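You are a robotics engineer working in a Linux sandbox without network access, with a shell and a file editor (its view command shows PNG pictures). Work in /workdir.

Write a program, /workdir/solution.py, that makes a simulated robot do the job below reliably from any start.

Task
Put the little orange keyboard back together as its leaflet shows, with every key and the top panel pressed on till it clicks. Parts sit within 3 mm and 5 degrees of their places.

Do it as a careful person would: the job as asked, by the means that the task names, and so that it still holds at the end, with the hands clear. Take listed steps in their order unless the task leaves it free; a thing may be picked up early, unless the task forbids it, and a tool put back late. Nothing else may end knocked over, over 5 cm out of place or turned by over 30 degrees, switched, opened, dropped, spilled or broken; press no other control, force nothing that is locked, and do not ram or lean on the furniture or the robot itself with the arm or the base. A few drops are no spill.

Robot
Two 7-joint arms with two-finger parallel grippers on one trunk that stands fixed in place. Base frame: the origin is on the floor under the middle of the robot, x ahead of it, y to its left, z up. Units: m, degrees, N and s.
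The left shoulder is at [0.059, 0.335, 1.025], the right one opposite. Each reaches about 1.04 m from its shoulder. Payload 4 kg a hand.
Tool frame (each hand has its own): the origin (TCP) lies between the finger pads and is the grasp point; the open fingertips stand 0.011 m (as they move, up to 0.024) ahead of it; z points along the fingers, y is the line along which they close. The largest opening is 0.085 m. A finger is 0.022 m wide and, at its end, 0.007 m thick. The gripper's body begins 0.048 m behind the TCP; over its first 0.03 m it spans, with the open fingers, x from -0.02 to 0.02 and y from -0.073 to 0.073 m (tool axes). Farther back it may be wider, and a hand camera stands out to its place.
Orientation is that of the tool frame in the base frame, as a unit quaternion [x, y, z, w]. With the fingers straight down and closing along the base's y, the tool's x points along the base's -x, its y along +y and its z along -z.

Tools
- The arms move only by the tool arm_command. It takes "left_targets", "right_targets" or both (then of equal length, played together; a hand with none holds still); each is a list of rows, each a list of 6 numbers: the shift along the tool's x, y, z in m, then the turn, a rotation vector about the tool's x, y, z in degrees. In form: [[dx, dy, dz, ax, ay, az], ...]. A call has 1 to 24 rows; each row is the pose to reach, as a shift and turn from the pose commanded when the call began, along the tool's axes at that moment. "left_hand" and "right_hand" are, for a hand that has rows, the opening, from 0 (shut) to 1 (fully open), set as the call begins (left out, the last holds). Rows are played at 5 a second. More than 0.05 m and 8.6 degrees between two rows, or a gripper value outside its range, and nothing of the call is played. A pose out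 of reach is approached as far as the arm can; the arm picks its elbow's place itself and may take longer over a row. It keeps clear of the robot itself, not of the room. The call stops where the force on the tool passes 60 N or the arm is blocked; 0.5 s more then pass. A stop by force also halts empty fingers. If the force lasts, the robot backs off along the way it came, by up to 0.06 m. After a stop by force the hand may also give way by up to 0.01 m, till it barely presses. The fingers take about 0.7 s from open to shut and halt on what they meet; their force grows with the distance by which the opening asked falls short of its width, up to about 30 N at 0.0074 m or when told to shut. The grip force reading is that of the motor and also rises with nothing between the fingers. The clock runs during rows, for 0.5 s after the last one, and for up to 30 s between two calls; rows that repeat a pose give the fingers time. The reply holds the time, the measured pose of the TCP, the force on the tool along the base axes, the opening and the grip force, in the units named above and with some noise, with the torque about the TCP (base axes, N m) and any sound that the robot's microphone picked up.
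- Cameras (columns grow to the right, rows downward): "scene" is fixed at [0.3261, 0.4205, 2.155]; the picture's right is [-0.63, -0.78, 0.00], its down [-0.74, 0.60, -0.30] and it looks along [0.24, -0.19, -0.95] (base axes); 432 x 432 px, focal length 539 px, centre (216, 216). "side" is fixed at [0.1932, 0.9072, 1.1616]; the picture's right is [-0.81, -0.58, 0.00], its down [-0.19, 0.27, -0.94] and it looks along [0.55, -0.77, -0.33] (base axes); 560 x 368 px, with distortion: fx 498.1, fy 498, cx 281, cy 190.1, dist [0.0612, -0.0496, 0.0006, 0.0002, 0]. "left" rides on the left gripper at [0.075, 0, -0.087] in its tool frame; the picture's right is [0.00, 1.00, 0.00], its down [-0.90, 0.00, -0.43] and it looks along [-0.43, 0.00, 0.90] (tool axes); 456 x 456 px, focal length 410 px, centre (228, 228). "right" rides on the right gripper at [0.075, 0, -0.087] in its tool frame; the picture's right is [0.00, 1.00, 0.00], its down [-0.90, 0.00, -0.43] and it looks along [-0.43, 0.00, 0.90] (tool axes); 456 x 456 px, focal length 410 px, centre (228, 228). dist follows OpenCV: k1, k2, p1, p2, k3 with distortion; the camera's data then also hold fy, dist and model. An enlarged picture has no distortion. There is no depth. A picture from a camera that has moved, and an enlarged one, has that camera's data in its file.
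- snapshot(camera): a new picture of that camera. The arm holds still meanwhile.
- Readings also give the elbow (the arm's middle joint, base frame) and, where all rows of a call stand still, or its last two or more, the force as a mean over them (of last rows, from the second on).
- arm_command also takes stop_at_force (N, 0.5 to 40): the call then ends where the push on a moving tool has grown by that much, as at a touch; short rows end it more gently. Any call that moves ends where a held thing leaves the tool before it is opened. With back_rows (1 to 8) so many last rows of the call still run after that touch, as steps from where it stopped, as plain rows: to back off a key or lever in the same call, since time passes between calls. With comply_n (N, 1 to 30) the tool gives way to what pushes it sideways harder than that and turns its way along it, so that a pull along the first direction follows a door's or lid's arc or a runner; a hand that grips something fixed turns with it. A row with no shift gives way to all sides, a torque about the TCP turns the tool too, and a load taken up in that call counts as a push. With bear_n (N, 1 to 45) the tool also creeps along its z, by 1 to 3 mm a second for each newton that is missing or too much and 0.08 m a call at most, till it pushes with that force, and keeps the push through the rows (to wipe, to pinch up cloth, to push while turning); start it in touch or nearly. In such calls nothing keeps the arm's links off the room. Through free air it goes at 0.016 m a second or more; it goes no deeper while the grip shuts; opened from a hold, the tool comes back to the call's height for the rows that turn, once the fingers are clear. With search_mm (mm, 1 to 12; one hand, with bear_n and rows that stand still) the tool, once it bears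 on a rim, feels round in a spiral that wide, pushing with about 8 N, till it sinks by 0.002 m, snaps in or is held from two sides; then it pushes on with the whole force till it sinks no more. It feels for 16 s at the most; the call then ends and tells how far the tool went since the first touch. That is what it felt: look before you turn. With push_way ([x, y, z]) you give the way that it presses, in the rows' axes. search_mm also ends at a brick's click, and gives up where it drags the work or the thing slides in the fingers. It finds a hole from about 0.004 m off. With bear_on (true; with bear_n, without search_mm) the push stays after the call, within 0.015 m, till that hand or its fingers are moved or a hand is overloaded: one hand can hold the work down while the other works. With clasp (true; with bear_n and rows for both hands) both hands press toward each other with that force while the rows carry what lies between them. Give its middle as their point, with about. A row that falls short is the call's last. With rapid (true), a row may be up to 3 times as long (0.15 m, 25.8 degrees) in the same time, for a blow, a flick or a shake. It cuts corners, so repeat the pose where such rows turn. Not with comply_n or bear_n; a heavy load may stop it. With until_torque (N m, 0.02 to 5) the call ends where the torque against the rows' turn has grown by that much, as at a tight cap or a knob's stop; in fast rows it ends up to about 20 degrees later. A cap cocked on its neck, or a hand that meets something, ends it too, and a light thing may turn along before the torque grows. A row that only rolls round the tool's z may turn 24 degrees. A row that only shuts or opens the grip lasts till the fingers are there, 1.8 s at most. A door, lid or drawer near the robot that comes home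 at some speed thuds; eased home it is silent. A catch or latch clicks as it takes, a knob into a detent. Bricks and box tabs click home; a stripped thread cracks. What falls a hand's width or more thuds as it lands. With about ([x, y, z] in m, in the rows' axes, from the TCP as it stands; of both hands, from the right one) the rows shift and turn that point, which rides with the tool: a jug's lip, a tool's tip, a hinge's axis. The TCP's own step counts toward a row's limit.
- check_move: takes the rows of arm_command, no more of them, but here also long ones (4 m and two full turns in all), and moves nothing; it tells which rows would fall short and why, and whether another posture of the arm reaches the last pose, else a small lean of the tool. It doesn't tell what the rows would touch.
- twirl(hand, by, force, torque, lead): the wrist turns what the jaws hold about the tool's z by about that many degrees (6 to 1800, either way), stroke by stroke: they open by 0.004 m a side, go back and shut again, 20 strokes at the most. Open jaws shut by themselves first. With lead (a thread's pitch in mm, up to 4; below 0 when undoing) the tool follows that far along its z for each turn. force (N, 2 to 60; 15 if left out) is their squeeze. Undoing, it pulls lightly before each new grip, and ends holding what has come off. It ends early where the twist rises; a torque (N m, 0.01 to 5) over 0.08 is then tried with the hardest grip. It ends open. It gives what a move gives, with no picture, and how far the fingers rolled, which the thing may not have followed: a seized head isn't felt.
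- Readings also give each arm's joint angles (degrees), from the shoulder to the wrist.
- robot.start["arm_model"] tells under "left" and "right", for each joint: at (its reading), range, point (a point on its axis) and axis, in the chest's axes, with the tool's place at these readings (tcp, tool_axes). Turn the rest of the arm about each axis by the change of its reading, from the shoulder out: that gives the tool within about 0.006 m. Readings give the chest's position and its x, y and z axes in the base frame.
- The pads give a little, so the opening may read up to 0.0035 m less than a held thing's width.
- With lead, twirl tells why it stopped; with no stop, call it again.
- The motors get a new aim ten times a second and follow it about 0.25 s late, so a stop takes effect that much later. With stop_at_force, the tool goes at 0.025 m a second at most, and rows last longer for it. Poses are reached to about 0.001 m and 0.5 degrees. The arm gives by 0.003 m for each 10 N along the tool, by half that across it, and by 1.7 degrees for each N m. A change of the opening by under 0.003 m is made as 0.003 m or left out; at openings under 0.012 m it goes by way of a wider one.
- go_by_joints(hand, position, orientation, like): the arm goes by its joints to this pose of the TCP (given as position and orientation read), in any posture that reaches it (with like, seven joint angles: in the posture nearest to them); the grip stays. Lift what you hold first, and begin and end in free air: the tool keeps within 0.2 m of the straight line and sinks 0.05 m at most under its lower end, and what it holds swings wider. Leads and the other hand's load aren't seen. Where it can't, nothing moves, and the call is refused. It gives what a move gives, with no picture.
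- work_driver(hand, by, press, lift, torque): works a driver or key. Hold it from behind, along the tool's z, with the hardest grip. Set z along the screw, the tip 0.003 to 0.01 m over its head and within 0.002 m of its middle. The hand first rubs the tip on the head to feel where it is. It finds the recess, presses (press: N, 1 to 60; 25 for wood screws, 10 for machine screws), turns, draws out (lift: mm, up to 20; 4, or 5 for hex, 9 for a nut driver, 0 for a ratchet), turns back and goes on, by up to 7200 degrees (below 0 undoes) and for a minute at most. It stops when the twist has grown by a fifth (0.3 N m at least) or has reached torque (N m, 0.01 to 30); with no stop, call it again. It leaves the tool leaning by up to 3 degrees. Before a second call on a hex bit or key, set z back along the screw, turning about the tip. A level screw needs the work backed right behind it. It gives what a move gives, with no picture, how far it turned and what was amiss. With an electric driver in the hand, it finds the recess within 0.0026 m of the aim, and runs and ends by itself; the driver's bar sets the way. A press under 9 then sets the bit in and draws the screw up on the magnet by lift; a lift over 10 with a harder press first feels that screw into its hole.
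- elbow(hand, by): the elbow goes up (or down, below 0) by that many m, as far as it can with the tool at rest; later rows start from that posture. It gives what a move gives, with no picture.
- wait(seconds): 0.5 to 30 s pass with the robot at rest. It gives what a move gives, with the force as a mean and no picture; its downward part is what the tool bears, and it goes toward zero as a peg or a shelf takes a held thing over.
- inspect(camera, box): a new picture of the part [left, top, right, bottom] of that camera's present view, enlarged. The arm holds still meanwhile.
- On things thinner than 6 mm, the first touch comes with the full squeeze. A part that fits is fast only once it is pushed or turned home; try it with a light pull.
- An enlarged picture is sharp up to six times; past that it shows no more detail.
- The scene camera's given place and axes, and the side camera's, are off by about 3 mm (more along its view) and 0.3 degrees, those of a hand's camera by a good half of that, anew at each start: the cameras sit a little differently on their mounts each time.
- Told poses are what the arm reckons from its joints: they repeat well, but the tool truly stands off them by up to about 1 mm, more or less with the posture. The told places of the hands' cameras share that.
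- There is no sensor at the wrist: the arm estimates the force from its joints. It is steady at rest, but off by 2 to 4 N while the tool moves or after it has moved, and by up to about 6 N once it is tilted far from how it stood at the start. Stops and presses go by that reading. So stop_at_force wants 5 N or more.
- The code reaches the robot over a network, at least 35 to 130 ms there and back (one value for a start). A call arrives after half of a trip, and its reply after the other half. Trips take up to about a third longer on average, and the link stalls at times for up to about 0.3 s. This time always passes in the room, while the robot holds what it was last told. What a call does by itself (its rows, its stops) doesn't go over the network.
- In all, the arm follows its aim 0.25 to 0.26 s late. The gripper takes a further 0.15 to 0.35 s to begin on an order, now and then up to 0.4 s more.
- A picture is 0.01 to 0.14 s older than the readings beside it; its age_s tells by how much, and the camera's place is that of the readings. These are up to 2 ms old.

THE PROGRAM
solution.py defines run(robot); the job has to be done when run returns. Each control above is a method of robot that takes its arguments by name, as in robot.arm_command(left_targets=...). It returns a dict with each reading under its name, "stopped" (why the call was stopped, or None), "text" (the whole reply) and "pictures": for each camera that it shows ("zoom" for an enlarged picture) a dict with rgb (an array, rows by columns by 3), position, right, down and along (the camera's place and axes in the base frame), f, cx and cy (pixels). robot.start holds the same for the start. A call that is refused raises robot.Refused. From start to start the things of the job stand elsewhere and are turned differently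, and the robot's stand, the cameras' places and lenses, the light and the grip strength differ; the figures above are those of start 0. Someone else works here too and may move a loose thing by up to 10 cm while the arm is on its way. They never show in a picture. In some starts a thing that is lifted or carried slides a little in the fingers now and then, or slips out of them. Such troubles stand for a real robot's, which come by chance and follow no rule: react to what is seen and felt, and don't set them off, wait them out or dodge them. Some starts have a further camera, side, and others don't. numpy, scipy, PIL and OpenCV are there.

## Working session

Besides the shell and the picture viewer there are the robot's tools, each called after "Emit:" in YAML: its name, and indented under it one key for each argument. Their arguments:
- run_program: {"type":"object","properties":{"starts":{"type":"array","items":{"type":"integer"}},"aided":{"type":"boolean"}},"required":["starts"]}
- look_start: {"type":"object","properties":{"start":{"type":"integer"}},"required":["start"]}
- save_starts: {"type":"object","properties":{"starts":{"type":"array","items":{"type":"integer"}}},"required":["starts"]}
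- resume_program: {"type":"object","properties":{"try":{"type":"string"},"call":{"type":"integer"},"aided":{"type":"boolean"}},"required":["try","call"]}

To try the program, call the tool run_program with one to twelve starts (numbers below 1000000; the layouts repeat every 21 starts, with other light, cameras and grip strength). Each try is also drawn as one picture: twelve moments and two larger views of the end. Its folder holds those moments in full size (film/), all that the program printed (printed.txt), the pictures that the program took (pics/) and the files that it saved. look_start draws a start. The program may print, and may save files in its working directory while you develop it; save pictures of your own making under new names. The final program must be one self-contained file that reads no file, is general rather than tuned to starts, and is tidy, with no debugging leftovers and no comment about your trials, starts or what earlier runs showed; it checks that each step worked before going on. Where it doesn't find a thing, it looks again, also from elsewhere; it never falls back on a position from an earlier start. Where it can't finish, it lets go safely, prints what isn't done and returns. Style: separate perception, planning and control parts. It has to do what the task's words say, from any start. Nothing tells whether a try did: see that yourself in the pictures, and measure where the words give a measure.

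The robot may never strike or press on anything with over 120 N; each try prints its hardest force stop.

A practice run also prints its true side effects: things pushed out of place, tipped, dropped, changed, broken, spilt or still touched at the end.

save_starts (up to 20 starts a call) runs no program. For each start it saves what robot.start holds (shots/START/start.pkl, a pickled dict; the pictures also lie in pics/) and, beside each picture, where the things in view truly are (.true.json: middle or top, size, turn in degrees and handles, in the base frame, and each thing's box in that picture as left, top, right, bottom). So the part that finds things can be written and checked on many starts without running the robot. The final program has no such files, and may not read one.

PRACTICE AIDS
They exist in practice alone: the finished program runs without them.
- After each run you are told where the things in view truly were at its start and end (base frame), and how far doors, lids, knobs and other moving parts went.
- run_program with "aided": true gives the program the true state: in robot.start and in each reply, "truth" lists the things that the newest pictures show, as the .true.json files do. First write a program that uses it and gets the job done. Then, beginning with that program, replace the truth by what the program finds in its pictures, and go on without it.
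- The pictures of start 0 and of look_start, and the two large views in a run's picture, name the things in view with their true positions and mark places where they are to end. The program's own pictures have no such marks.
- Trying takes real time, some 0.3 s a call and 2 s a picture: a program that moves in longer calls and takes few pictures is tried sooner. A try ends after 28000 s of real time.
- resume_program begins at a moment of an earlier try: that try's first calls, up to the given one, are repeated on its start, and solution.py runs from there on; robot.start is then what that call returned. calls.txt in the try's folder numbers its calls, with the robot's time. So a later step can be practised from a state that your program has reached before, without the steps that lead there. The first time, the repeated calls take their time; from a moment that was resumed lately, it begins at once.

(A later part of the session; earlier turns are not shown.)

```bash
cd /workdir; cat src/30_detect.py src/32_strays.py src/35_bench.py
```

```text
def colour_masks(view, table_z):
    """The pixels of each colour of thing, and of the bare table, judged against the table's own colour."""
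    rows, columns = np.indices(view.free.shape)
    ground = view.on_level(np.stack([columns, rows], axis=-1), table_z)
    rgb = cv2.GaussianBlur(view.rgb, (0, 0), 0.9) + 4
    greenish = (view.free > 0) & (rgb[..., 1] > np.maximum(rgb[..., 0], rgb[..., 2]) * 0.97)
    near = np.linalg.norm(ground[..., :2] - WORK_MIDDLE, axis=-1) < 0.6
    mat = np.median(rgb[greenish & near] if (greenish & near).sum() > 500 else rgb.reshape(-1, 3), axis=0)
    level = np.log(rgb / mat)
    red, blue, light = level[..., 0] - level[..., 1], level[..., 2] - level[..., 1], level.mean(2)
    bare = ((red < 0.07) & (blue > -0.15) & (np.abs(light + 0.2) < 0.65) & (view.free > 0)).astype(np.float32)
    light -= cv2.GaussianBlur(light * bare, (0, 0), 18) / (cv2.GaussianBlur(bare, (0, 0), 18) + 0.02)
    orange = (red > 0.45) & (blue < -0.1)
    white = (light > 0.33) & ~orange
    green = (red + blue < -0.22) & (red < -0.1) & (light > -0.9)
    black = ((light < -0.6) | (red > 0.09)) & ~orange & ~green & (light < 0.55)
    return {"orange": orange, "white": white, "black": black, "grey": white | black,
            "bare": ~(orange | white | green | black)}


class Plan:
    """A view laid out flat on a level, as a map whose rows run along x and columns along y."""

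    CELL = 2 * MM

    def __init__(self, view, z, fineness=1):
        middle = view.on_level(view.centre, z)[:2]
        corners = view.on_level(view.centre * [[0, 0], [0, 2], [2, 0], [2, 2]], z)[:, :2]
        corners = corners.clip(middle - 0.45, middle + 0.45)
        self.origin = corners.min(0)
        cells = np.moveaxis(np.indices((np.ptp(corners, axis=0) / self.CELL).astype(int) * fineness), 0, -1)
        cells = (cells + 0.5) / fineness - 0.5
        self.pixels = view.project(np.dstack([self.origin + cells * self.CELL, np.full(cells.shape[:2], z)]))
        self.seen = view.shows(self.pixels)

    def lay_out(self, mask):
        return sample(mask.astype(np.float32), self.pixels) * self.seen

    def fill(self, outline):
        mask = np.zeros(self.seen.shape, np.uint8)
        corners = (np.asarray(outline)[:, :2] - self.origin)[:, ::-1] / self.CELL
        return cv2.fillPoly(mask, [(corners * 16).round().astype(np.int32)], 1, shift=4) > 0


@functools.lru_cache(maxsize=None)
def stencil(shape, yaw):
    """Weights that add up to 1 on the shape's colour patches and take off for that colour around them."""
    radius = int(max(np.linalg.norm(patch[:, :2], axis=1).max() for patch in shape.patches) / Plan.CELL) + 5
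    fine = np.zeros((4 * (2 * radius + 1),) * 2, np.uint8)
    for patch in shape.patches:
        corners = apply(turn("z", yaw), patch)[:, 1::-1] / Plan.CELL * 4 + len(fine) / 2 - 0.5
        cv2.fillPoly(fine, [corners.round().astype(np.int32)], 1)
    rim = cv2.dilate(fine, cv2.getStructuringElement(cv2.MORPH_ELLIPSE, (29, 29))) - fine
    weights = fine / fine.sum() - 0.7 * rim / rim.sum()
    return 16 * cv2.resize(weights.astype(np.float32), None, fx=0.25, fy=0.25, interpolation=cv2.INTER_AREA)


def proposals(view, mask, shape, table_z, most=30):
    """Poses on the table at which the mask looks like the shape from above, the best first."""
    plan = Plan(view, table_z + shape.patches[0][0, 2])
    laid = plan.lay_out(mask)
    if laid.sum() < 50:
        return
    yaws = np.arange(-90, 90, 4)
    scores = np.array([cv2.filter2D(laid, -1, stencil(shape, yaw), borderType=cv2.BORDER_CONSTANT) for yaw in yaws])
    best, best_yaw = scores.max(0), yaws[scores.argmax(0)]
    for _ in range(most):
        cell = np.unravel_index(best.argmax(), best.shape)
        if best[cell] < 0.36:
            return
        pose = flat(*(plan.origin + np.array(cell) * plan.CELL), table_z, best_yaw[cell])
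        best[plan.fill(apply(pose, rectangle(-0.04, 0.04, -0.011, 0.011, 0)))] = 0
        yield pose


ON_TABLE = per_axis(10, 10, 1, 0.25, 0.25, 5)


def brightness_step(view, shape, pose):
    """The share of a white key's outline at which the picture is clearly brighter inside than outside."""
    pixels, _, outward = Edges(view, shape, pose).lay(pose)
    if len(pixels) == 0:
        return 0.0
    inside, outside = (sample(view.smooth, pixels[None] + side * outward).mean(2) + 20 for side in (-1.5, 1.5))
    return np.mean(np.minimum(np.log(inside / outside) / 0.3, 1))


def identify(view, shapes, guess, spans, trust=0.0):
    """The thing of one of these shapes, lying either way round near the guess, that fits the view best.

    The other way round than the guess, it has to fit better by the trust.
    """
    scored = []
    for shape in shapes:
        for about in (0, 180)[:1 if shape.kind in ("board", "end key") else 2]:
            thing = fit_pose([view], shape, guess @ turn("z", about), ON_TABLE, spans)
            if shape.colour == "white":
                thing.support = (thing.support + 2 * brightness_step(view, shape, thing.pose)) / 3
            scored.append((thing.support - trust * (about > 0), thing))
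    return max(scored, key=lambda entry: entry[0])[1]


def silhouette(view, shape, pose, margin=2):
    mask = np.zeros(view.free.shape, np.uint8)
    cv2.fillConvexPoly(mask, cv2.convexHull(view.project(shape.corners(pose)).round().astype(np.int32)), 1)
    return cv2.dilate(mask, np.ones((2 * margin + 1,) * 2, np.uint8)) > 0


def colour_share(view, mask, shape, pose):
    """How much of the shape's colour patches, as far as they are in view, the mask covers."""
    patches = np.zeros(view.free.shape, np.uint8)
    for patch in shape.patches:
        cv2.fillPoly(patches, [view.project(apply(pose, patch)).round().astype(np.int32)], 1)
    return (patches & view.free & mask).sum() / max((patches & view.free).sum(), 1)


def free_sides(view, bare, shape, pose, margin):
    """How many of the shape's four sides show bare table beside them."""
    low, high = shape.low - margin, shape.high + margin
    count = 0
    for start, end in loop(rectangle(low[0], high[0], low[1], high[1], 0)):
        line = np.linspace(start, end, 14)[2:-2]
        pixels = view.project(apply(pose, [line, line + (0, 0, shape.high[2])]))
        count += (view.shows(pixels, 1) & (sample(bare.astype(np.float32), pixels) > 0.5)).any(0).mean() > 0.45
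    return count


def detect(view, table_z, families, known=()):
    """The things that lie on the table in this view, apart from the known ones.

    families are lists of shapes that look alike.
    """
    masks = colour_masks(view, table_z)
    explained = np.zeros(view.free.shape, bool)
    for thing in known:
        explained |= silhouette(view, thing.shape, thing.pose)
    found = []
    for shapes in families:
        mask = masks[shapes[0].colour]
        spans = per_axis(24 if shapes[0].colour == "orange" else 14, 8, 0, 0, 0, 4)
        for guess in proposals(view, mask & ~explained, shapes[0], table_z):
            if (any(thing.covers(guess[:3, 3]) for thing in [*known, *found])
                    or free_sides(view, masks["bare"], shapes[0], guess, 9 * MM) < 2):
                continue
            thing = identify(view, shapes, guess, spans)
            sides = free_sides(view, masks["bare"], thing.shape, thing.pose, 5 * MM)
            if (thing.support * thing.share_in_view > {4: 0.68, 3: 0.82, 2: 0.9}.get(sides, 1)
                    and colour_share(view, mask & ~explained, thing.shape, thing.pose) > 0.55):
                found.append(thing)
                explained |= silhouette(view, thing.shape, thing.pose)
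    return found


class Stray(Thing):
    """A part that lies anyhow, or close upon others. It is known by all of its edges."""


def rolls(shape, step=45):
    return range(0, 360, step) if shape.is_key else (0,)


def level_axes(shape, pose):
    """Axes at a part's middle, given in its own: x along it and y level."""
    middle = inverse(shape.attitude())
    return middle @ turn("x", -roll_of(pose @ middle))


def unexplained_edges(view, z, known):
    """A plan of a level with the sharp edges that no known thing accounts for.

    Each cell holds the edge's strength times the cosine and the sine of twice its angle.
    """
    explained = np.zeros(view.free.shape, np.uint8)
    for thing in known:
        others = bodies(other for other in known if other is not thing)
        pixels, along, _ = Edges(view, thing.shape.all_round, thing.pose, others).lay(thing.pose)
        dashes = np.stack([pixels - 2.5 * along, pixels + 2.5 * along], axis=1)
        cv2.polylines(explained, dashes.round().astype(np.int32), False, 1, 4)
    fine = Plan(view, z, 3)
    colours = sample(view.smooth, fine.pixels)
    change = np.gradient(colours, axis=1) - 1j * np.gradient(colours, axis=0)
    square = (change ** 2).sum(2) / (cv2.GaussianBlur(colours.mean(2), (0, 0), 4) + 60) ** 2
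    contrast = np.sqrt(np.abs(square)) + 1e-6
    sharp = contrast - cv2.morphologyEx(contrast, cv2.MORPH_OPEN, np.ones((5, 5), np.uint8))
    field = square / contrast ** 2 * sharp / (sharp + 0.05) * fine.lay_out(1 - explained)
    field = cv2.GaussianBlur(np.dstack([field.real, field.imag]).astype(np.float32), (0, 0), 1.8)
    return cv2.resize(field, None, fx=1 / 3, fy=1 / 3, interpolation=cv2.INTER_AREA)


@functools.lru_cache(maxsize=None)
def edge_stencils(shape):
    """For each roll and yaw of a part: that pose, with its top at zero, and its edges as they show from above."""
    radius = int(np.linalg.norm(shape.high - shape.low) / 2 / Plan.CELL) + 2
    found = []
    for roll in rolls(shape, 45 if shape.colour == "black" else 90):
        laid = shape.moved(shape.attitude(roll))
        keep = ~hidden_by(laid.points, np.array([0, 0, 0.3]), [(laid, np.eye(4))])
        keep &= (np.abs(laid.tangents[:, 2]) < 0.8) & (laid.points[:, 2] > laid.low[2] + 2 * MM)
        weights = np.bincount(laid.numbers[keep])[laid.numbers[keep]] ** -0.3
        for yaw in range(0, 360, 4):
            to_complex = np.array([1, 1j, 0]) * np.exp(1j * np.radians(yaw))
            cells = (laid.points[keep] @ to_complex / Plan.CELL + radius * (1 + 1j)).round()
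            stencil = np.zeros((2 * radius + 1,) * 2, np.complex64)
            np.add.at(stencil, (cells.real.astype(int), cells.imag.astype(int)),
                      weights / weights.sum() * (laid.tangents[keep] @ to_complex) ** 2)
            found.append((flat(0, 0, -laid.high[2], yaw) @ shape.attitude(roll), (stencil.real, stencil.imag)))
    return found


def stray_guesses(view, shape, table_z, known, most=7):
    """Distinct poses at which a part would account for edges that are left over in a view."""
    peaks = []
    for z in table_z + np.array([14, 30, 46]) * MM:
        origin, field = Plan(view, z).origin, cv2.split(unexplained_edges(view, z, known))
        for pose, stencils in edge_stencils(shape):
            scores = sum(cv2.filter2D(layer, -1, weights, borderType=cv2.BORDER_CONSTANT)
                         for layer, weights in zip(field, stencils))
            cell = np.unravel_index(scores.argmax(), scores.shape)
            peaks.append((scores[cell], shift(*(origin + np.array(cell) * Plan.CELL), z) @ pose))
    guesses, taken = [], []
    for _, pose in sorted(peaks, key=lambda peak: -peak[0]):
        ends = view.project(apply(pose @ inverse(shape.attitude()), [(-0.04, 0, 0), (0.04, 0, 0)]))
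        if len(guesses) < most and all(np.abs(ends - other).max() > 9 for other in taken):
            guesses.append(pose)
            taken += [ends, ends[::-1]]
    return guesses


def find_stray(views, shape, table_z, known, likely=()):
    """A part of this shape that lies anyhow among the known things, as the views show it; or None.

    likely are poses that are worth a try.
    """
    def fit(guess):
        seen = fit_pose(views, shape, guess, per_axis(8, 6, 12, 15, 12, 4), per_axis(8, 5, 12, 0, 12, 3),
                        bodies(known), level_axes(shape, guess))
        points = apply(seen.pose, shape.points)
        gap = min(clearance(points, known), points[:, 2].min() - table_z) / MM
        seen.evidence -= len(views) * (8 * max(-gap - 2.5, 0) + 5 * (gap > 4))
        return seen

    for view in views:
        roughs = [fit(guess) for guess in [*likely, *stray_guesses(view, shape, table_z, known)]]
        log('   rough', view.n, shape.kind, [(round(f.support, 2), round(f.evidence)) for f in roughs])  #DBG
        fits = []
        for rough in sorted(roughs, key=lambda thing: -thing.evidence)[:3]:
            middle = rough.pose @ level_axes(shape, rough.pose)
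            fits += [rough] + [fit(middle @ turn("z", about) @ shape.attitude(roll))
                               for about in (0, 180) for roll in rolls(shape)]
            best = max(fits, key=lambda thing: thing.evidence)
            log('   stray', shape.kind, best.pose[:3, 3] * 1000, 'ypr', np.array([yaw_of(best.pose), pitch_of(best.pose), roll_of(best.pose)]), best.support, best.evidence)  #DBG
            if best.support > 0.85 and best.evidence > 12 * len(views):
                break
        if best.support > 0.78 and best.evidence > 10 * len(views):
            return Stray(shape, best.pose, best.support, best.share_in_view, best.evidence)
    return None


class Ground:
    """A map of where the table has shown nothing but its bare top and the things of the job."""

    CELL = 4 * MM
    ORIGIN = WORK_MIDDLE - (0.4, 0.8)

    def __init__(self):
        self.open = np.zeros((200, 400), bool)

    def add(self, view, table_z, things):
        mask = colour_masks(view, table_z)["bare"]
        for thing in things:
            mask |= silhouette(view, thing.shape, thing.pose, 5)
        cells = self.ORIGIN + np.moveaxis(np.indices(self.open.shape), 0, -1) * self.CELL
        pixels = view.project(np.dstack([cells, np.full(self.open.shape, table_z)]))
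        self.open |= view.shows(pixels) & (sample(mask.astype(np.float32), pixels) > 0.5)

    def room(self, points, things=()):
        """How far each point is from whatever isn't bare table; of the job's things, only the given ones count."""
        free = cv2.morphologyEx(self.open.astype(np.uint8), cv2.MORPH_CLOSE, np.ones((3, 3), np.uint8))
        for thing in things:
            corners = (thing.shape.corners(thing.pose)[:, :2] - self.ORIGIN)[:, ::-1] / self.CELL
            cv2.fillConvexPoly(free, cv2.convexHull(corners.round().astype(np.int32)), 0)
        distance = (cv2.distanceTransform(free, cv2.DIST_L2, 5) - 1) * self.CELL
        cells = ((points[..., :2] - self.ORIGIN) / self.CELL).round().astype(int).clip(0, np.array(free.shape) - 1)
        return distance[cells[..., 0], cells[..., 1]]


class Bench:
    """What is known of the table and of the things on it."""

    def __init__(self):
        self.table_z = None
        self.things = []
        self.assembly = SHAPES["case"]      # the case with the parts that are home
        self.ground = Ground()
        self.failed_grips = []              # tool poses at which a part could not be taken

    def all_of(self, kind):
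        return [thing for thing in self.things if thing.kind == kind]

    def all_but(self, thing):
        return [other for other in self.things if other is not thing]

    @property
    def case(self):
        return next(iter(self.all_of("case")), None)

    def family(self, kind):
        """The shapes that a thing of this kind can be mistaken for, with its own."""
        if kind == "case":
            return [self.assembly]
        return [SHAPES[name] for name in (WHITE_KEYS if kind in WHITE_KEYS else [kind])]

    def replace(self, old, new=None):
        self.things = self.all_but(old) + [new] * (new is not None)

    def seat(self, shape, place):
        self.assembly = self.assembly.joined(shape.moved(place))
        self.replace(self.case, Thing(self.assembly, self.case.pose))

    def measure_height(self, view):
        """Take the table's height from the size of the case in a view, if it shows there."""
        for z in USUAL_TABLE_HEIGHTS:
            for case in detect(view, z, [self.family("case")]):
                self.table_z = fit_pose([view], case.shape, case.pose, per_axis(10, 10, 30, 0.25, 0.25, 5)).pose[2, 3]
                return

    def set_height(self, table_z):
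        for thing in self.things:
            thing.pose = raised(self.rest_pose(thing), table_z - self.table_z)
        self.table_z = table_z

    def lies_on_table(self, thing):
        """Whether a thing lies on the table itself, on any of its long faces."""
        roll = roll_of(thing.pose)
        return (thing.shape.lowest(thing.pose) - self.table_z < 6 * MM and abs(pitch_of(thing.pose)) < 5
                and abs(roll - 90 * round(roll / 90)) < (6 if thing.shape.is_key else 1.5))

    def rest_pose(self, thing):
        """The pose of a thing; if it lies on the table, squared up and at the height that the table was felt."""
        if not self.lies_on_table(thing):
            return thing.pose
        pitch, roll = pitch_of(thing.pose), 90 * round(roll_of(thing.pose) / 90)
        middle = (thing.shape.low + thing.shape.high) / 2
        pose = flat(*apply(thing.pose, middle), yaw_of(thing.pose)) @ turn("y", pitch * (abs(pitch) > 1.8))
        pose = pose @ turn("x", roll) @ shift(*-middle)
        return raised(pose, self.table_z - thing.shape.lowest(pose))

    def see_again(self, view, thing):
        """The thing as the view shows it near its last place, or None."""
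        pose, spans = self.rest_pose(thing), per_axis(8, 8, 3, 0, 0, 3)
        if isinstance(thing, Stray):
            seen = fit_pose([view], thing.shape, pose, per_axis(2, 2, 1, 1.5, 0.7, 1), per_axis(3, 3, 0, 0, 0, 1),
                            bodies(self.all_but(thing)), level_axes(thing.shape, pose))
            if seen.share_in_view < 0.35:
                return thing
            return Stray(thing.shape, seen.pose, seen.support) if seen.support > 0.6 else None
        if thing.kind == "case":
            seen = fit_pose([view], thing.shape, pose, ON_TABLE, spans)
        else:
            seen = identify(view, self.family(thing.kind), pose, spans, trust=0.04)
        return seen if seen.support > (0.9 if thing.shape.colour == "white" else 0.68) else None

    def take_in(self, view):
        """Bring all that the view shows up to date."""
        for thing in list(self.things):
            if view.shows(view.project(apply(thing.pose, thing.shape.points))).mean() > 0.9:
                self.replace(thing, self.see_again(view, thing))
        families = [self.family(kind) for kind in ("case", "panel", "C key", "board", "black key")]
        for new in detect(view, self.table_z, families, self.things):
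            for old in list(self.things):
                if new.covers(old.pose[:3, 3]) or old.kind == new.kind in ("case", "panel", "board", "end key"):
                    self.replace(old)
            if new.kind == "end key" and abs(yaw_of(new.pose)) > 90:
                new.pose = new.pose @ turn("z", 180)
            self.things.append(new)
        self.ground.add(view, self.table_z, self.things)

    def see_case(self, view, place, others=(), slack=6):
        """Measure the case around one of its places; slack is how far off it may be, in mm."""
        spread = per_axis(slack, slack, min(slack, 2), 0.3, 0.3, slack / 4)
        spans = per_axis(slack, slack, 0, 0, 0, slack / 4) if slack > 1 else None
        seen = fit_pose([view], self.assembly, self.case.pose, spread, spans, others, shift(*place[:3, 3]))
        log('   case', view.n, mmdeg(inverse(self.case.pose) @ seen.pose), seen.support)  #DBG
        if seen.support > 0.6:
            self.replace(self.case, seen)
        return seen.support > 0.6

    def sort_out(self, views, wanted):
        """Go over a spot where a part has come down, in views from several sides.

        wanted lists the kinds that are to be found there, each with poses that it is likely to have.
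        """
        wanted = list(wanted)
        for thing in list(self.things):
            seen = fit_pose(views, thing.shape, self.rest_pose(thing), per_axis(5, 5, 2, 0.4, 0.4, 3),
                            per_axis(6, 6, 0, 0, 0, 4), bodies(self.all_but(thing)), level_axes(thing.shape, thing.pose))
            if seen.share_in_view > 0.6 and seen.support > {"orange": 0.6, "white": 0.85}.get(thing.shape.colour, 0.75):
                thing.pose = seen.pose
            elif seen.share_in_view > 0.6 and thing.kind != "case":
                log('   doubtful', thing.kind, thing.pose[:3, 3] * 1000, seen.support)  #DBG
                self.replace(thing)
                wanted.append((thing.kind, [thing.pose]))
        while wanted:
            found = [find_stray(views, SHAPES[kind].all_round, self.table_z, self.things, likely) for kind, likely in wanted]
            if not any(found):
                break
            best = max(filter(None, found), key=lambda stray: stray.evidence)
            kind, likely = wanted.pop(found.index(best))
            if kind == "end key" and best.pose[2, 2] > -0.5 and best.pose[:3, 0] @ [*likely, np.eye(4)][0][:3, 0] < 0:
                best.pose = best.pose @ turn("z", 180)      # its ends look alike but from below
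            self.things.append(best)
        for thing in list(self.things):
            self.replace(thing, self.classified(thing))

    def classified(self, thing):
        """The thing as an ordinary one if it lies upright and apart on the table, or else as a stray."""
        if thing.kind == "case":
            return thing
        shape = SHAPES[thing.kind]
        if (self.lies_on_table(thing) and abs(roll_of(thing.pose)) < 45 and abs(pitch_of(thing.pose)) < 1.8
                and clearance(apply(thing.pose, shape.points), self.all_but(thing)) > 4 * MM):
            return Thing(shape, thing.pose, thing.support)
        return Stray(shape.all_round, thing.pose, thing.support)

    def see_at_place(self, view, shape, place):
        """A part as it sits at or just over its place."""
        goal = self.case.pose @ place
        seen = fit_pose([view], shape, goal @ shift(z=2 * MM), per_axis(2, 2, 2, 1, 3, 2), per_axis(4, 3, 2, 0, 0, 0),
                        [(self.assembly, self.case.pose)])
        log('   at place', view.n, mmdeg(inverse(goal) @ seen.pose), seen.support)  #DBG
        return seen


class Held:
    """A part between the fingers, where it sits there and where it came from."""

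    # The ways in which it may have slid along the pads: a pitch to start from, the spread and the spans.
    SLIDES = [(0, per_axis(1, 0.5, 0.2, 0.1, 5, 0.4), per_axis(1, 0, 0, 0, 5, 0)),
              (0, per_axis(3, 0.5, 3, 0.1, 0.1, 0.4), per_axis(5, 0, 4, 0, 0, 0))]
    SLIDES += [(pitch, per_axis(8, 1, 3, 0.5, 5, 0.7), per_axis(10, 1, 4, 0, 3, 0)) for pitch in (0, -6, 6, -14, 14)]

    def __init__(self, view, shape, grip, pose, others=()):
        """The view is taken with the fingers just shut and the part still at rest, at about this pose."""
        self.shape, self.grip = SHAPES[shape.kind], grip
        guess = view.tool @ inverse(grip.tool)
        guess = raised(guess, pose[2, 3] - guess[2, 3])
        seen = fit_pose([view], shape, guess, per_axis(4, 3, 0.4, 0.3, 0.2, 1), per_axis(5, 3, 0, 0, 0, 1),
                        bodies(others), grip.axes)
        self.support, self.origin = seen.support, seen.pose if seen.support > 0.6 else guess
        self.in_hand = inverse(view.tool) @ self.origin
        log('   gripped', view.n, mmdeg(grip.tool @ self.in_hand), seen.support)  #DBG

    def see(self, view):
        """The part as the view shows it, or None. It counts as slid only if that fits the view clearly better."""
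        guess, axes = view.tool @ self.in_hand, self.grip.axes
        seen = fit_pose([view], self.shape, guess, per_axis(0.3, 0.5, 0.05, 0.05, 0.03, 0.3), axes=axes)
        to_beat = seen.support + 0.07
        for pitch, spread, spans in self.SLIDES:
            if seen.support > 0.9:
                break
            slid = fit_pose([view], self.shape, guess @ axes @ turn("y", pitch) @ inverse(axes), spread, spans, axes=axes)
            if slid.support > to_beat:
                seen, to_beat = slid, slid.support + 0.04
        log('   held', view.n, mmdeg(inverse(guess @ axes) @ seen.pose @ axes), seen.support)  #DBG
        if np.abs(mmdeg(inverse(guess @ axes) @ seen.pose @ axes)).max() > 1.3: log('   !! slid', view.n, self.shape.kind, mmdeg(inverse(guess @ axes) @ seen.pose @ axes), seen.support)  #DBG
        if seen.support < 0.55:
            return None
        self.in_hand = inverse(view.tool) @ seen.pose
        return seen
```

```bash
cd /workdir; cat src/40_plan.py
```

```text
# ======================================================================================
# Planning
# ======================================================================================

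CAMERA_DOWN = 25.42     # at this tilt of the tool its camera looks straight down


def tool_at(point, heading, tilt, opening, lean=0.0):
    """The tool pose that has the fingertips' lowest edge at the point.

    The fingers point down and, by the tilt, toward the heading; the camera is on that side too.
    """
    attitude = turn("z", heading) @ turn("x", lean) @ turn("y", -tilt) @ turn("x", 180)
    return shift(*point) @ attitude @ shift(PAD_HALF, 0, -fingertip(opening))


def camera_at(x, y, z, heading=0.0, tilt=CAMERA_DOWN):
    """The tool pose that has the camera at this place."""
    attitude = tool_at((0, 0, 0), heading, tilt, 0)
    attitude[:3, 3] = 0
    return shift(x, y, z) @ attitude @ shift(*-CAMERA_MOUNT[:3, 3])


SHOULDERS = {"left": np.array([0.059, 0.335, 1.025]), "right": np.array([0.059, -0.335, 1.025])}
UPPER_ARM, FOREARM = 0.42, 0.315
STRETCH = 0.72          # the farthest that a wrist is asked to go from its shoulder
ACROSS = 0.22           # and the farthest beyond the robot's middle, where the other hand is parked
CARRY = 0.06            # parts are carried this high above the table
HOVER = 0.08            # a part is looked at from this far above its grip
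ROOM = 2.5 * MM         # the fingers keep at least this far from other things


def within_reach(hand, tools, spare=0.0):
    """Whether the arm, with its elbow up, can take all of these tool poses."""
    for tool in tools:
        wrist, side = apply(tool, (0, 0, -WRIST_BACK)), np.sign(SHOULDERS[hand][1])
        line = wrist - SHOULDERS[hand]
        length = np.linalg.norm(line)
        if not 0.3 < length < STRETCH - spare or abs(yaw_of(tool)) > 150 or -side * wrist[1] > ACROSS - spare:
            return False
        slope = np.arcsin(line[2] / length)
        slope -= np.arccos((FOREARM ** 2 + length ** 2 - UPPER_ARM ** 2) / (2 * FOREARM * length))
        forearm = np.r_[line[:2] / np.linalg.norm(line[:2]) * np.cos(slope), np.sin(slope)]
        if forearm @ tool[:3, 2] < np.cos(np.radians(108)):
            return False
    return True


class Chain:
    """The joints of an arm, from the robot's own model."""

    ELBOW_OUT = 0.39    # furniture may stand beside the shoulders, so the elbows should stay about inside of this

    def __init__(self, start, hand):
        model, chest = start["arm_model"][hand], shift(*start["chest position"])
        chest[:3, :3] = np.transpose(start["chest axes"])
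        tool = shift(*model["tcp"])
        tool[:3, :3] = Rotation.from_matrix(np.transpose(model["tool_axes"])).as_matrix()
        self.at, self.limits, self.tool = np.array(model["at"]), np.transpose(model["range"]), chest @ tool
        self.points, self.axes = apply(chest, model["point"]), np.array(model["axis"]) @ chest[:3, :3].T
        self.side = np.sign(SHOULDERS[hand][1])

    def place(self, joints):
        """The tool's pose, the elbow's position and the tool's twist per radian of each joint, at these angles."""
        turns = Rotation.from_rotvec(self.axes * np.radians(joints - self.at)[:, None]).as_matrix()
        pose, points, axes = np.eye(4), [], []
        for point, axis, matrix in zip(self.points, self.axes, turns):
            joint = shift(*(point - matrix @ point))
            joint[:3, :3] = matrix
            pose = pose @ joint
            points.append(apply(pose, point))
            axes.append(pose[:3, :3] @ axis)
        tool = pose @ self.tool
        twists = np.cross(axes, tool[:3, 3] - points) @ tool[:3, :3], axes @ tool[:3, :3]
        return tool, points[3], np.hstack(twists).T

    def postures(self, tool):
        """Joint angles for a tool pose, with the elbow up or further inboard and the wrist bent either way."""
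        def errors(joints, swivel):
            miss = untwist(inverse(tool) @ self.place(joints)[0]) * np.repeat((1e4, 2e3), 3)
            return np.r_[miss, (joints[2::2] - (swivel, 0, 0)) * (1, 0.1, 0.1)]

        found = [least_squares(errors, [1, 40, 1, 90, 1, wrist, 1], bounds=self.limits, ftol=1e-3, max_nfev=60, args=[swivel])
                 for swivel in (0, 18, 40) for wrist in (40, -40)]
        return [result.x for result in found if np.abs(result.fun[:6]).max() < 50]

    def follow(self, joints, tools):
        """The joint angles and the elbow's positions on straight ways through tool poses, with the least joint motion."""
        for start, goal in zip([self.place(joints)[0], *tools], tools):
            distance, angle = apart(start, goal)
            for share in np.linspace(0, 1, int(max(distance / 0.008, angle / 2)) + 2)[1:]:
                pose, elbow, twists = self.place(joints)
                step = np.linalg.solve(twists @ twists.T + 1e-5 * np.eye(6), untwist(inverse(pose) @ blend(start, goal, share)))
                joints = joints + np.degrees(twists.T @ step)
                yield joints, elbow

    def strain(self, joints, tools):
        """How far the elbow swings out and how near the joints come to their stops on that way; up to 1 is easy."""
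        angles, elbows = map(np.array, zip(*self.follow(joints, tools)))
        free = np.minimum(angles - self.limits[0], self.limits[1] - angles).min(0)
        return max(((self.side * elbows[:, 1]).max() - self.ELBOW_OUT) / 0.05, *(2 - free[4:] / (25, 6, 25)), 0.5)

    def easiest(self, postures, tools):
        """The least strain with which one of these postures goes on through tool poses, and that posture."""
        return min(((self.strain(joints, tools), joints) for joints in postures), default=(np.inf, None),
                   key=lambda entry: entry[0] + np.abs(entry[1][2::2]) @ (0.006, 0.001, 0.001))


@functools.lru_cache(maxsize=None)
def hand_points(opening):
    body = np.array(block(-0.022, 0.022, -0.06, 0.06, -0.08, -0.048))
    return along_lines(pair for solid in finger_solids(opening) + [body] for pair in itertools.combinations(solid, 2))


@functools.lru_cache(maxsize=None)
def foot_points(shape):
    low, high = shape.low, shape.high
    return along_lines(loop(rectangle(low[0], high[0], low[1], high[1], 4 * MM)))


def sweep_clearance(bench, thing, poses):
    """The room around a thing as it slides over the table through these poses."""
    points = np.vstack([apply(pose, foot_points(thing.shape)) for pose in poses])
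    return min(bench.ground.room(points).min(), clearance(points, bench.all_but(thing)))


class Grip:
    """A way to hold a part: axes at the fingertips, x along the pads, and the tool's tilt. Sizes in mm.

    The gap is left on either side as the fingers come down. With a skew they come down turned by
    that much, and swing the part into line as they shut.
    """

    def __init__(self, axes, tilt, width, cost, gap=5.5, skew=0):
        self.axes, self.width, self.cost, self.skew = axes, width * MM, cost, skew
        self.tool = self.axes @ tool_at((0, 0, 0), 0, tilt, self.width)
        self.opening = ((width + 16 * np.sin(np.radians(abs(skew)))) / np.cos(np.radians(skew)) + 2 * gap) * MM
        self.swings = [self.axes @ turn("z", angle) @ inverse(self.axes)
                       for angle in np.linspace(0, skew, abs(skew) // 4 + 1)]


@functools.lru_cache(maxsize=None)
def grips(kind):
    """The grips that leave the fingers room at a part's place in the case, the best first."""
    if kind == "board":
        found = [Grip(shift(x * MM, 0, 3.2 * MM), tilt, 13, abs(skew) / 20 + abs(x + 20) / 30 + abs(tilt - 45) / 5, skew=skew)
                 for x in (-20, -38, 0, -55) for tilt in (45, 50) for skew in range(-55, 56, 5)]
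    elif kind == "panel":
        found = [Grip(flat(0, -back * side * MM, 7.5 * MM, 90 * side), tilt, 55.6, back / 20 + abs(tilt - 42) / 8)
                 for side in (-1, 1) for back in (10, 30, 45) for tilt in (30, 35, 40, 45, 50, 55)]
    else:
        spots, height, width = ((-20, -28, -4), 14, 11) if kind == "black key" else ((-46, -56), 10.5, 22.2)
        found = [Grip(shift(x * MM, 0, height * MM), tilt, width, number + (tilt - 40) / 10 + (5.5 - gap), gap)
                 for number, x in enumerate(spots) for tilt in (40, 45, 50, 55) for gap in (5.5, 3.5)]
    return sorted(found, key=lambda grip: grip.cost)


@functools.lru_cache(maxsize=None)
def cross_section(kind, roll, x):
    """The y and z of points within a rolled key at x from its middle; all in mm."""
    grid = np.stack(np.meshgrid(x, np.arange(-15, 15, 0.25), np.arange(-15, 15, 0.25)), axis=-1).reshape(-1, 3)
    return grid[SHAPES[kind].outside(apply(inverse(SHAPES[kind].attitude(roll)), grid * MM)) < 0, 1:]


def cross_grips(kind, roll, spots, headings, tilts):
    """Grips across a rolled key, at spots along it where its section is even under the pads; the best first."""
    found = []
    for x, heading, tilt, depth in itertools.product(spots, headings, tilts, (20, 17, 14.5, 12, 8.5, 5.5)):
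        slope, way = np.tan(np.radians(tilt)), np.cos(np.radians(heading))
        ends = (x - way * (depth * slope + 2), x + way * min(depth / slope, 14))
        near, far = (cross_section(kind, roll, round(end)) for end in ends)
        if min(len(near), len(far)) == 0 or np.abs([near.max(0) - far.max(0), near.min(0) - far.min(0)]).max() > 1:
            continue
        level = near[:, 1].max() - depth
        across, higher = (near[near[:, 1] > level + by, 0] for by in (0, 2))
        middle, width = (across.min() + across.max()) / 2, np.ptp(across)
        if level > near[:, 1].min() + 1.7 and width - np.ptp(higher) < 0.8:
            axes = inverse(SHAPES[kind].attitude(roll)) @ flat(x * MM, middle * MM, level * MM, heading)
            cost = abs(np.mean(ends) + 8) / 25 + abs(12 - depth) / 5
            found += [Grip(axes, tilt, width, cost + (5.5 - gap) / 1.5, gap) for gap in (5.5, 3.5, 2.5)]
    return sorted(found, key=lambda grip: grip.cost)


@functools.lru_cache(maxsize=None)
def moving_grips(kind, roll):
    """Any grips by which a key can be moved about the table."""
    half = int(SHAPES[kind].high[0] / MM)
    return cross_grips(kind, roll, np.linspace(3 - half, half - 3, half // 5), (0, 180), (12, 30, 45))


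@functools.lru_cache(maxsize=None)
def tipping_grips(kind, roll):
    """The grips by which a key can be tipped onto its tail."""
    return cross_grips(kind, roll, (-16, -26, 0) if kind == "black key" else (-46, -55), (0,), (57,))


def stations(kind):
    """Where a held part pauses on its way down, as shifts from its place; at the last it is let go.

    At the first two it is clear of the pegs and of its neighbours.
    """
    heights = {"board": (34, 12, 0.5), "black key": (30, 13, 5), "panel": (22, 14, 4)}.get(kind, (30, 19, 12, 4.5))
    poses = [shift(z=height * MM) for height in heights]
    if kind == "panel":
        poses[0] = shift(x=-55 * MM) @ poses[0]
    return poses


def misfit(shape, pose, goal):
    """How far a part stands aside of its goal and above it, each at the worst corner of its base.

    A part has more play along its length, so a misfit that way counts less.
    """
    corners = shape.corners(np.eye(4))[:4]
    offsets = apply(inverse(goal) @ pose, corners) - corners
    weights = (0.6, 1) if shape.is_key else (1, 1)
    return np.linalg.norm(offsets[:, :2] * weights, axis=1).max(), offsets[:, 2].max()


def can_set(bench, hand, held, place):
    """Whether the part can be set on its pegs, the way it sits in the fingers now."""
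    goal, tool = bench.case.pose @ place, inverse(held.in_hand)
    low = goal @ shift(z=2.5 * MM) @ stations(held.shape.kind)[-1] @ tool
    return (within_reach(hand, [goal @ station @ tool for station in stations(held.shape.kind)], -0.01)
            and clearance(apply(low, hand_points(held.grip.width)), [bench.case]) > -MM)


class Pick:
    """Which hand takes a thing how, and with how much room for the fingers.

    goal is where the thing is to go, and onward are the tool's poses from the lift on.
    """

    def __init__(self, bench, thing, pose, grip, hand, about=np.eye(4)):
        self.thing, self.grip, self.hand, self.about = thing, grip, hand, about
        self.goal, self.onward = None, []
        tool, points = self.tool(pose), hand_points(grip.opening)
        points = np.vstack([apply(self.tool(pose, 0.012), points), apply(tool, points)])
        self.room = min(clearance(points, bench.all_but(thing)), points[:, 2].min() - bench.table_z + 4 * MM)
        if grip.skew:
            self.room = min(self.room, sweep_clearance(bench, thing, [pose @ about @ swing for swing in grip.swings]))
        if any(np.all(np.less(apart(tool, failed), (4 * MM, 4))) for failed in bench.failed_grips):
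            self.room = min(self.room, 0) - MM
        self.merit = min(self.room, 2 * ROOM) / MM - grip.cost

    def tool(self, pose, above=0.0):
        """The tool's pose at the thing, or on the way down to it."""
        pose = pose @ self.about @ self.grip.swings[-1]
        return shift(*above * (pose @ self.grip.axes)[:3, 2]) @ pose @ self.grip.tool


def way_over(start, end):
    """The poses by which a held part goes from one to the other; it is turned only once it is under way."""
    return [shift(*(end - start)[:3, 3] / 2) @ start] * int(apart(start, end)[1] > 30) + [end]


def carrying(start, end, lift=CARRY):
    """About the tool's poses as it carries a part from one to the other, lifting it by that much."""
    return [raised(start, lift), *way_over(raised(start, lift), raised(end, CARRY)), end]


def hands_at(tool, spare=0.0):
    """The hands that can come down to this tool pose, the nearer first."""
    hands = sorted(SHOULDERS, key=lambda hand: np.linalg.norm(SHOULDERS[hand] - tool[:3, 3]))
    return [hand for hand in hands if within_reach(hand, (tool, raised(tool, HOVER)), spare)]


def ways_round(kind):
    return [np.eye(4), turn("z", 180)] if kind == "board" else [np.eye(4)]


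def lies_at_place(bench, thing, place):
    """Whether a loose part has come to lie at a place of the case, ready to be pressed home."""
    return any(np.all(np.less(misfit(thing.shape, thing.pose, bench.case.pose @ place @ way), (1.5 * MM, 3 * MM)))
               for way in ways_round(thing.kind))


def can_place(hand, grip, goal, kind, spare=0.0):
    """Whether a hand can set a part on its goal in the case with this grip."""
    return within_reach(hand, [goal @ station @ grip.tool for station in stations(kind)], spare)


def plan_pick(bench, thing, place, pose=None, spare=0.0):
    """The best way to take a thing to a place of the case, as it lies or if it lay at the pose; or None."""
    pose = bench.rest_pose(thing) if pose is None else pose
    best = None
    for grip, about in itertools.product(grips(thing.kind), ways_round(thing.kind)) if pose[2, 2] > 0.9 else ():
        if best and best.merit > 2 * ROOM / MM - grip.cost:
            break
        for hand, way in itertools.product(hands_at(pose @ about @ grip.swings[-1] @ grip.tool, spare), ways_round(thing.kind)):
            if can_place(hand, grip, bench.case.pose @ place @ way, thing.kind):
                pick = Pick(bench, thing, pose, grip, hand, about)
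                pick.goal = place @ way
                pick.onward = carrying(pick.tool(pose), bench.case.pose @ pick.goal @ grip.tool)
                best = pick if best is None or pick.merit > best.merit else best
                break
    return best


def roomy_picks(bench, thing, pose, choices, spare=0.0, room=0.5 * ROOM):
    """The ways to take a thing by one of these grips that leave the fingers that much room, the best first."""
    picks = [Pick(bench, thing, pose, grip, hand) for grip in choices for hand in hands_at(pose @ grip.tool, spare)]
    return sorted((pick for pick in picks if pick.room > room), key=lambda pick: -pick.merit)


def nearest_roll(pose):
    return 90 * round(roll_of(pose) / 90) % 360


def lies_handy(bench, thing, pose, place):
    """Whether a part at this pose could well be taken to its place or, if it is toppled, be tipped on end."""
    if nearest_roll(pose) == 0:
        picks = [plan_pick(bench, thing, place, pose, spare=0.02)]
    else:
        picks = roomy_picks(bench, thing, pose, tipping_grips(thing.kind, nearest_roll(pose))[:1], spare=0.02)
    return any(pick and pick.room > 2 * ROOM for pick in picks)


def table_spots(bench):
    return np.array([(x, y, bench.table_z) for x in np.arange(0.54, 0.85, 0.02) for y in np.arange(-0.5, 0.7, 0.02)])


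def can_sweep(hand, tools):
    """Whether an arm can go in straight lines through these tool poses without its wrist swinging far out."""
    between = [blend(*pair, share) for pair in zip(tools, tools[1:]) for share in (0.25, 0.5, 0.75)]
    return (within_reach(hand, tools[1:], spare=0.01) and within_reach(hand, between)
            and all(abs(apply(tool, (0, 0, -WRIST_BACK))[1]) < 0.56 for tool in tools[1:]))


class Layout:
    """The free poses on the table for a part with a certain roll, the handiest first."""

    def __init__(self, bench, thing, roll, place):
        self.bench, self.thing, self.place, self.handy = bench, thing, place, {}
        attitude, spots = thing.shape.attitude(roll), table_spots(bench)
        corners = thing.shape.corners(attitude)
        (x0, y0, z0), (x1, y1, _) = corners.min(0), corners.max(0)
        feet, found = along_lines(loop(rectangle(x0, x1, y0, y1, 0))), []
        for yaw in range(-180, 180, 30):
            pose = flat(0, 0, -thing.shape.lowest(attitude), yaw) @ attitude
            gaps = bench.ground.room(spots[:, None] + apply(turn("z", yaw), feet), bench.all_but(thing)).min(1)
            costs = abs(yaw_of(pose)) / 20 + np.linalg.norm(spots - thing.pose[:3, 3], axis=1) / 0.1
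            costs -= np.minimum(gaps, 0.025) / (4 * MM)
            found += [(cost, shift(*spot) @ pose) for cost, spot, gap in zip(costs, spots, gaps) if gap > 0.012]
        self.poses = [pose for _, pose in sorted(found, key=lambda entry: entry[0])]

    def is_handy(self, number):
        if number not in self.handy:
            self.handy[number] = lies_handy(self.bench, self.thing, self.poses[number], self.place)
        return self.handy[number]

    def best(self, hand, start, tool, opening, any_will_do=False):
        """Where to lay the part, which a hand at the start holds with this tool pose; or None."""
        for number, pose in enumerate(self.poses):
            end = pose @ tool
            if (within_reach(hand, [end], spare=0.01) and (any_will_do or self.is_handy(number))
                    and can_sweep(hand, [start, raised(end, CARRY), end])
                    and clearance(apply(end, hand_points(opening)), self.bench.all_but(self.thing)) > 2 * ROOM):
                return pose
        return None


def plan_move(bench, thing, place, anyhow=False):
    """A way to lay a key where it is handy for going to its place or, failing that, anywhere free; or None.

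    It is taken by two faces or, if anyhow will do, also by two edges and with the fingers grazing other things.
    """
    pose, picks = bench.rest_pose(thing), []
    for roll in rolls(thing.shape, 15 if anyhow else 90):
        if abs(wrap(roll - roll_of(pose))) < (35 if anyhow else 55):
            choices = moving_grips(thing.kind, roll)
            picks += [(pick, roll) for pick in roomy_picks(bench, thing, pose, choices, room=-MM if anyhow else 0.5 * ROOM)]
    distinct, layouts = {}, functools.lru_cache(lambda roll: Layout(bench, thing, roll, place))
    for pick, roll in sorted(picks, key=lambda entry: -entry[0].merit):
        distinct.setdefault((pick.hand, *pick.grip.tool[:3, 2].round(2)), (pick, roll))
    for anywhere in (anyhow, True):
        for pick, roll in distinct.values():
            tool = pick.tool(pose)
            pick.goal = layouts(roll).best(pick.hand, raised(tool, CARRY), pick.grip.tool, pick.grip.opening, anywhere)
            if pick.goal is not None:
                pick.onward = carrying(tool, pick.goal @ pick.grip.tool)
                return pick
    return None


def ways_to_right(bench, pick, roll, place):
    """For each heading, a way to stand a toppled key on its tail, take it anew a quarter turn on and lay it down.

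    Each is the standing pose, the second grip, the pose to lay it in and the tool's poses.
    """
    thing, spots, side = pick.thing, table_spots(bench), -1 if roll == 270 else 1
    pose, half = bench.rest_pose(thing), thing.shape.high[0]
    second, layout = tipping_grips(thing.kind, (roll - 90 * side) % 360)[0], Layout(bench, thing, roll - 90 * side, place)
    gaps = np.minimum(bench.ground.room(spots, bench.all_but(thing)), bench.ground.room(spots) - 0.02).clip(0, 0.05)
    order = np.argsort(0.05 * np.linalg.norm(spots - pose[:3, 3], axis=1) - gaps)
    for anywhere, heading in itertools.product((False, True), (0, -20, 20, -45, 45, -90, 90)):
        for spot in spots[order][gaps[order] > 0.022]:
            standing = flat(*spot, heading + 45 * side) @ shift(z=half) @ turn("y", 90) @ thing.shape.attitude(roll)
            tools = carrying(pick.tool(pose), standing @ pick.grip.tool, CARRY + half) + [standing @ second.tool]
            over = raised(tools[-1], CARRY)
            if within_reach(pick.hand, tools[-3:] + [over], spare=0.015) and can_sweep(pick.hand, tools):
                laid = layout.best(pick.hand, over, second.tool, second.opening, anywhere)
                if laid is not None:
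                    yield standing, second, laid, tools + carrying(tools[-1], laid @ second.tool)
                break


def plan_righting(bench, thing, place, chains):
    """A way to turn a toppled key by a quarter that is easy on the arm; or None.

    Gives the pick, whose goal is the standing pose, the second grip and the pose to lay it in.
    """
    pose = bench.rest_pose(thing)
    roll = nearest_roll(pose)
    for pick in roomy_picks(bench, thing, pose, tipping_grips(thing.kind, roll))[:1]:
        chain, tool = chains[pick.hand], pick.tool(pose)
        postures = chain.postures(pick.tool(pose, HOVER))
        for pick.goal, second, laid, pick.onward in ways_to_right(bench, pick, roll, place):
            if chain.easiest(postures, [tool, *pick.onward])[0] < 1.6:
                return pick, second, laid
    return None


def plan_touch(axes, opening, hands, ends=()):
    """A hand and its tool pose for touching down at the axes, and sliding on to the ends; or None."""
    for tilt, hand in itertools.product((30, 40, 48, 55), hands):
        tools = [pose @ tool_at((0, 0, 0), 0, tilt, opening) for pose in (axes, raised(axes, 0.05), *ends)]
        if within_reach(hand, tools, spare=0.005):
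            return hand, tools[0]
    return None


def press_spots(kind):
    """Where to press a part home, in its own axes: first where that should do, then over each of its pegs."""
    spots = {"black key": [(-6, 0, 25.9), (18, 0, 25.9), (-32, 0, 25.9)],
             "panel": [(8, 2, 16.5), (8, 78, 16.5), (-16, -78, 16.5)]}.get(kind, [(-46, 0, 16), (60, 0, 16)])
    return [shift(*np.array(spot) * MM) for spot in spots]


DRAG_OPENING = 0.06
DRAG_SPOTS = {"board": flat(0, 0, 11 * MM, 90), "panel": shift(-13 * MM, 0, 16.5 * MM),
              "case": shift(76 * MM, 0, DECK_Z * MM)}
DRAG_FORCES = {"board": 14, "panel": 20, "case": 33}


def plan_drag(bench, thing, is_good, cell):
    """The shortest clear way to slide a thing to a pose that is good, as a hand, its tool pose and shifts."""
    pose = grounded(thing.pose, bench.table_z)
    axes = pose @ DRAG_SPOTS[thing.kind]
    if abs(yaw_of(axes)) > 90:
        axes = axes @ turn("z", 180)
    hands = sorted(SHOULDERS, key=lambda hand: np.linalg.norm(SHOULDERS[hand] - axes[:3, 3]))
    needed = min(2 * ROOM, sweep_clearance(bench, thing, [pose]) - MM)
    offsets = [np.array([x, y, 0]) * cell for x in range(-14, 4) for y in range(-12, 13) if x or y]
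    for offset in sorted(offsets, key=np.linalg.norm):
        if sweep_clearance(bench, thing, [shift(*offset) @ pose]) < 2 * ROOM or not is_good(shift(*offset) @ pose):
            continue
        for legs in ([offset], [offset * (0, 1, 0), offset * (1, 0, 0)], [offset * (1, 0, 0), offset * (0, 1, 0)]):
            corners = np.cumsum([np.zeros(3)] + legs, axis=0)
            poses = [shift(*point) @ pose for point in along_lines(zip(corners, corners[1:]))]
            touch = plan_touch(axes, DRAG_OPENING, hands, [shift(*corner) @ axes for corner in corners])
            if touch and sweep_clearance(bench, thing, poses) > needed:
                return (*touch, legs)
    return None


def bare_spot(bench, hand):
    """A spot of the table that is well clear of everything, and the tool pose that touches it; or None."""
    middle = (bench.case.pose[:3, 3] + SHOULDERS[hand] * (0, 1, 0) + bench.case.pose[:3, 3] * (1, 0, 1)) / 2
    spots = table_spots(bench)
    for spot in sorted(spots[bench.ground.room(spots, bench.things) > 0.025], key=lambda spot: np.linalg.norm(spot - middle)):
        tool = tool_at(spot, 0, 40, 0)
        if within_reach(hand, [tool]) and clearance(apply(raised(tool, -0.005), hand_points(0.0)), bench.things) > 0.015:
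            return spot, tool
    return None
```

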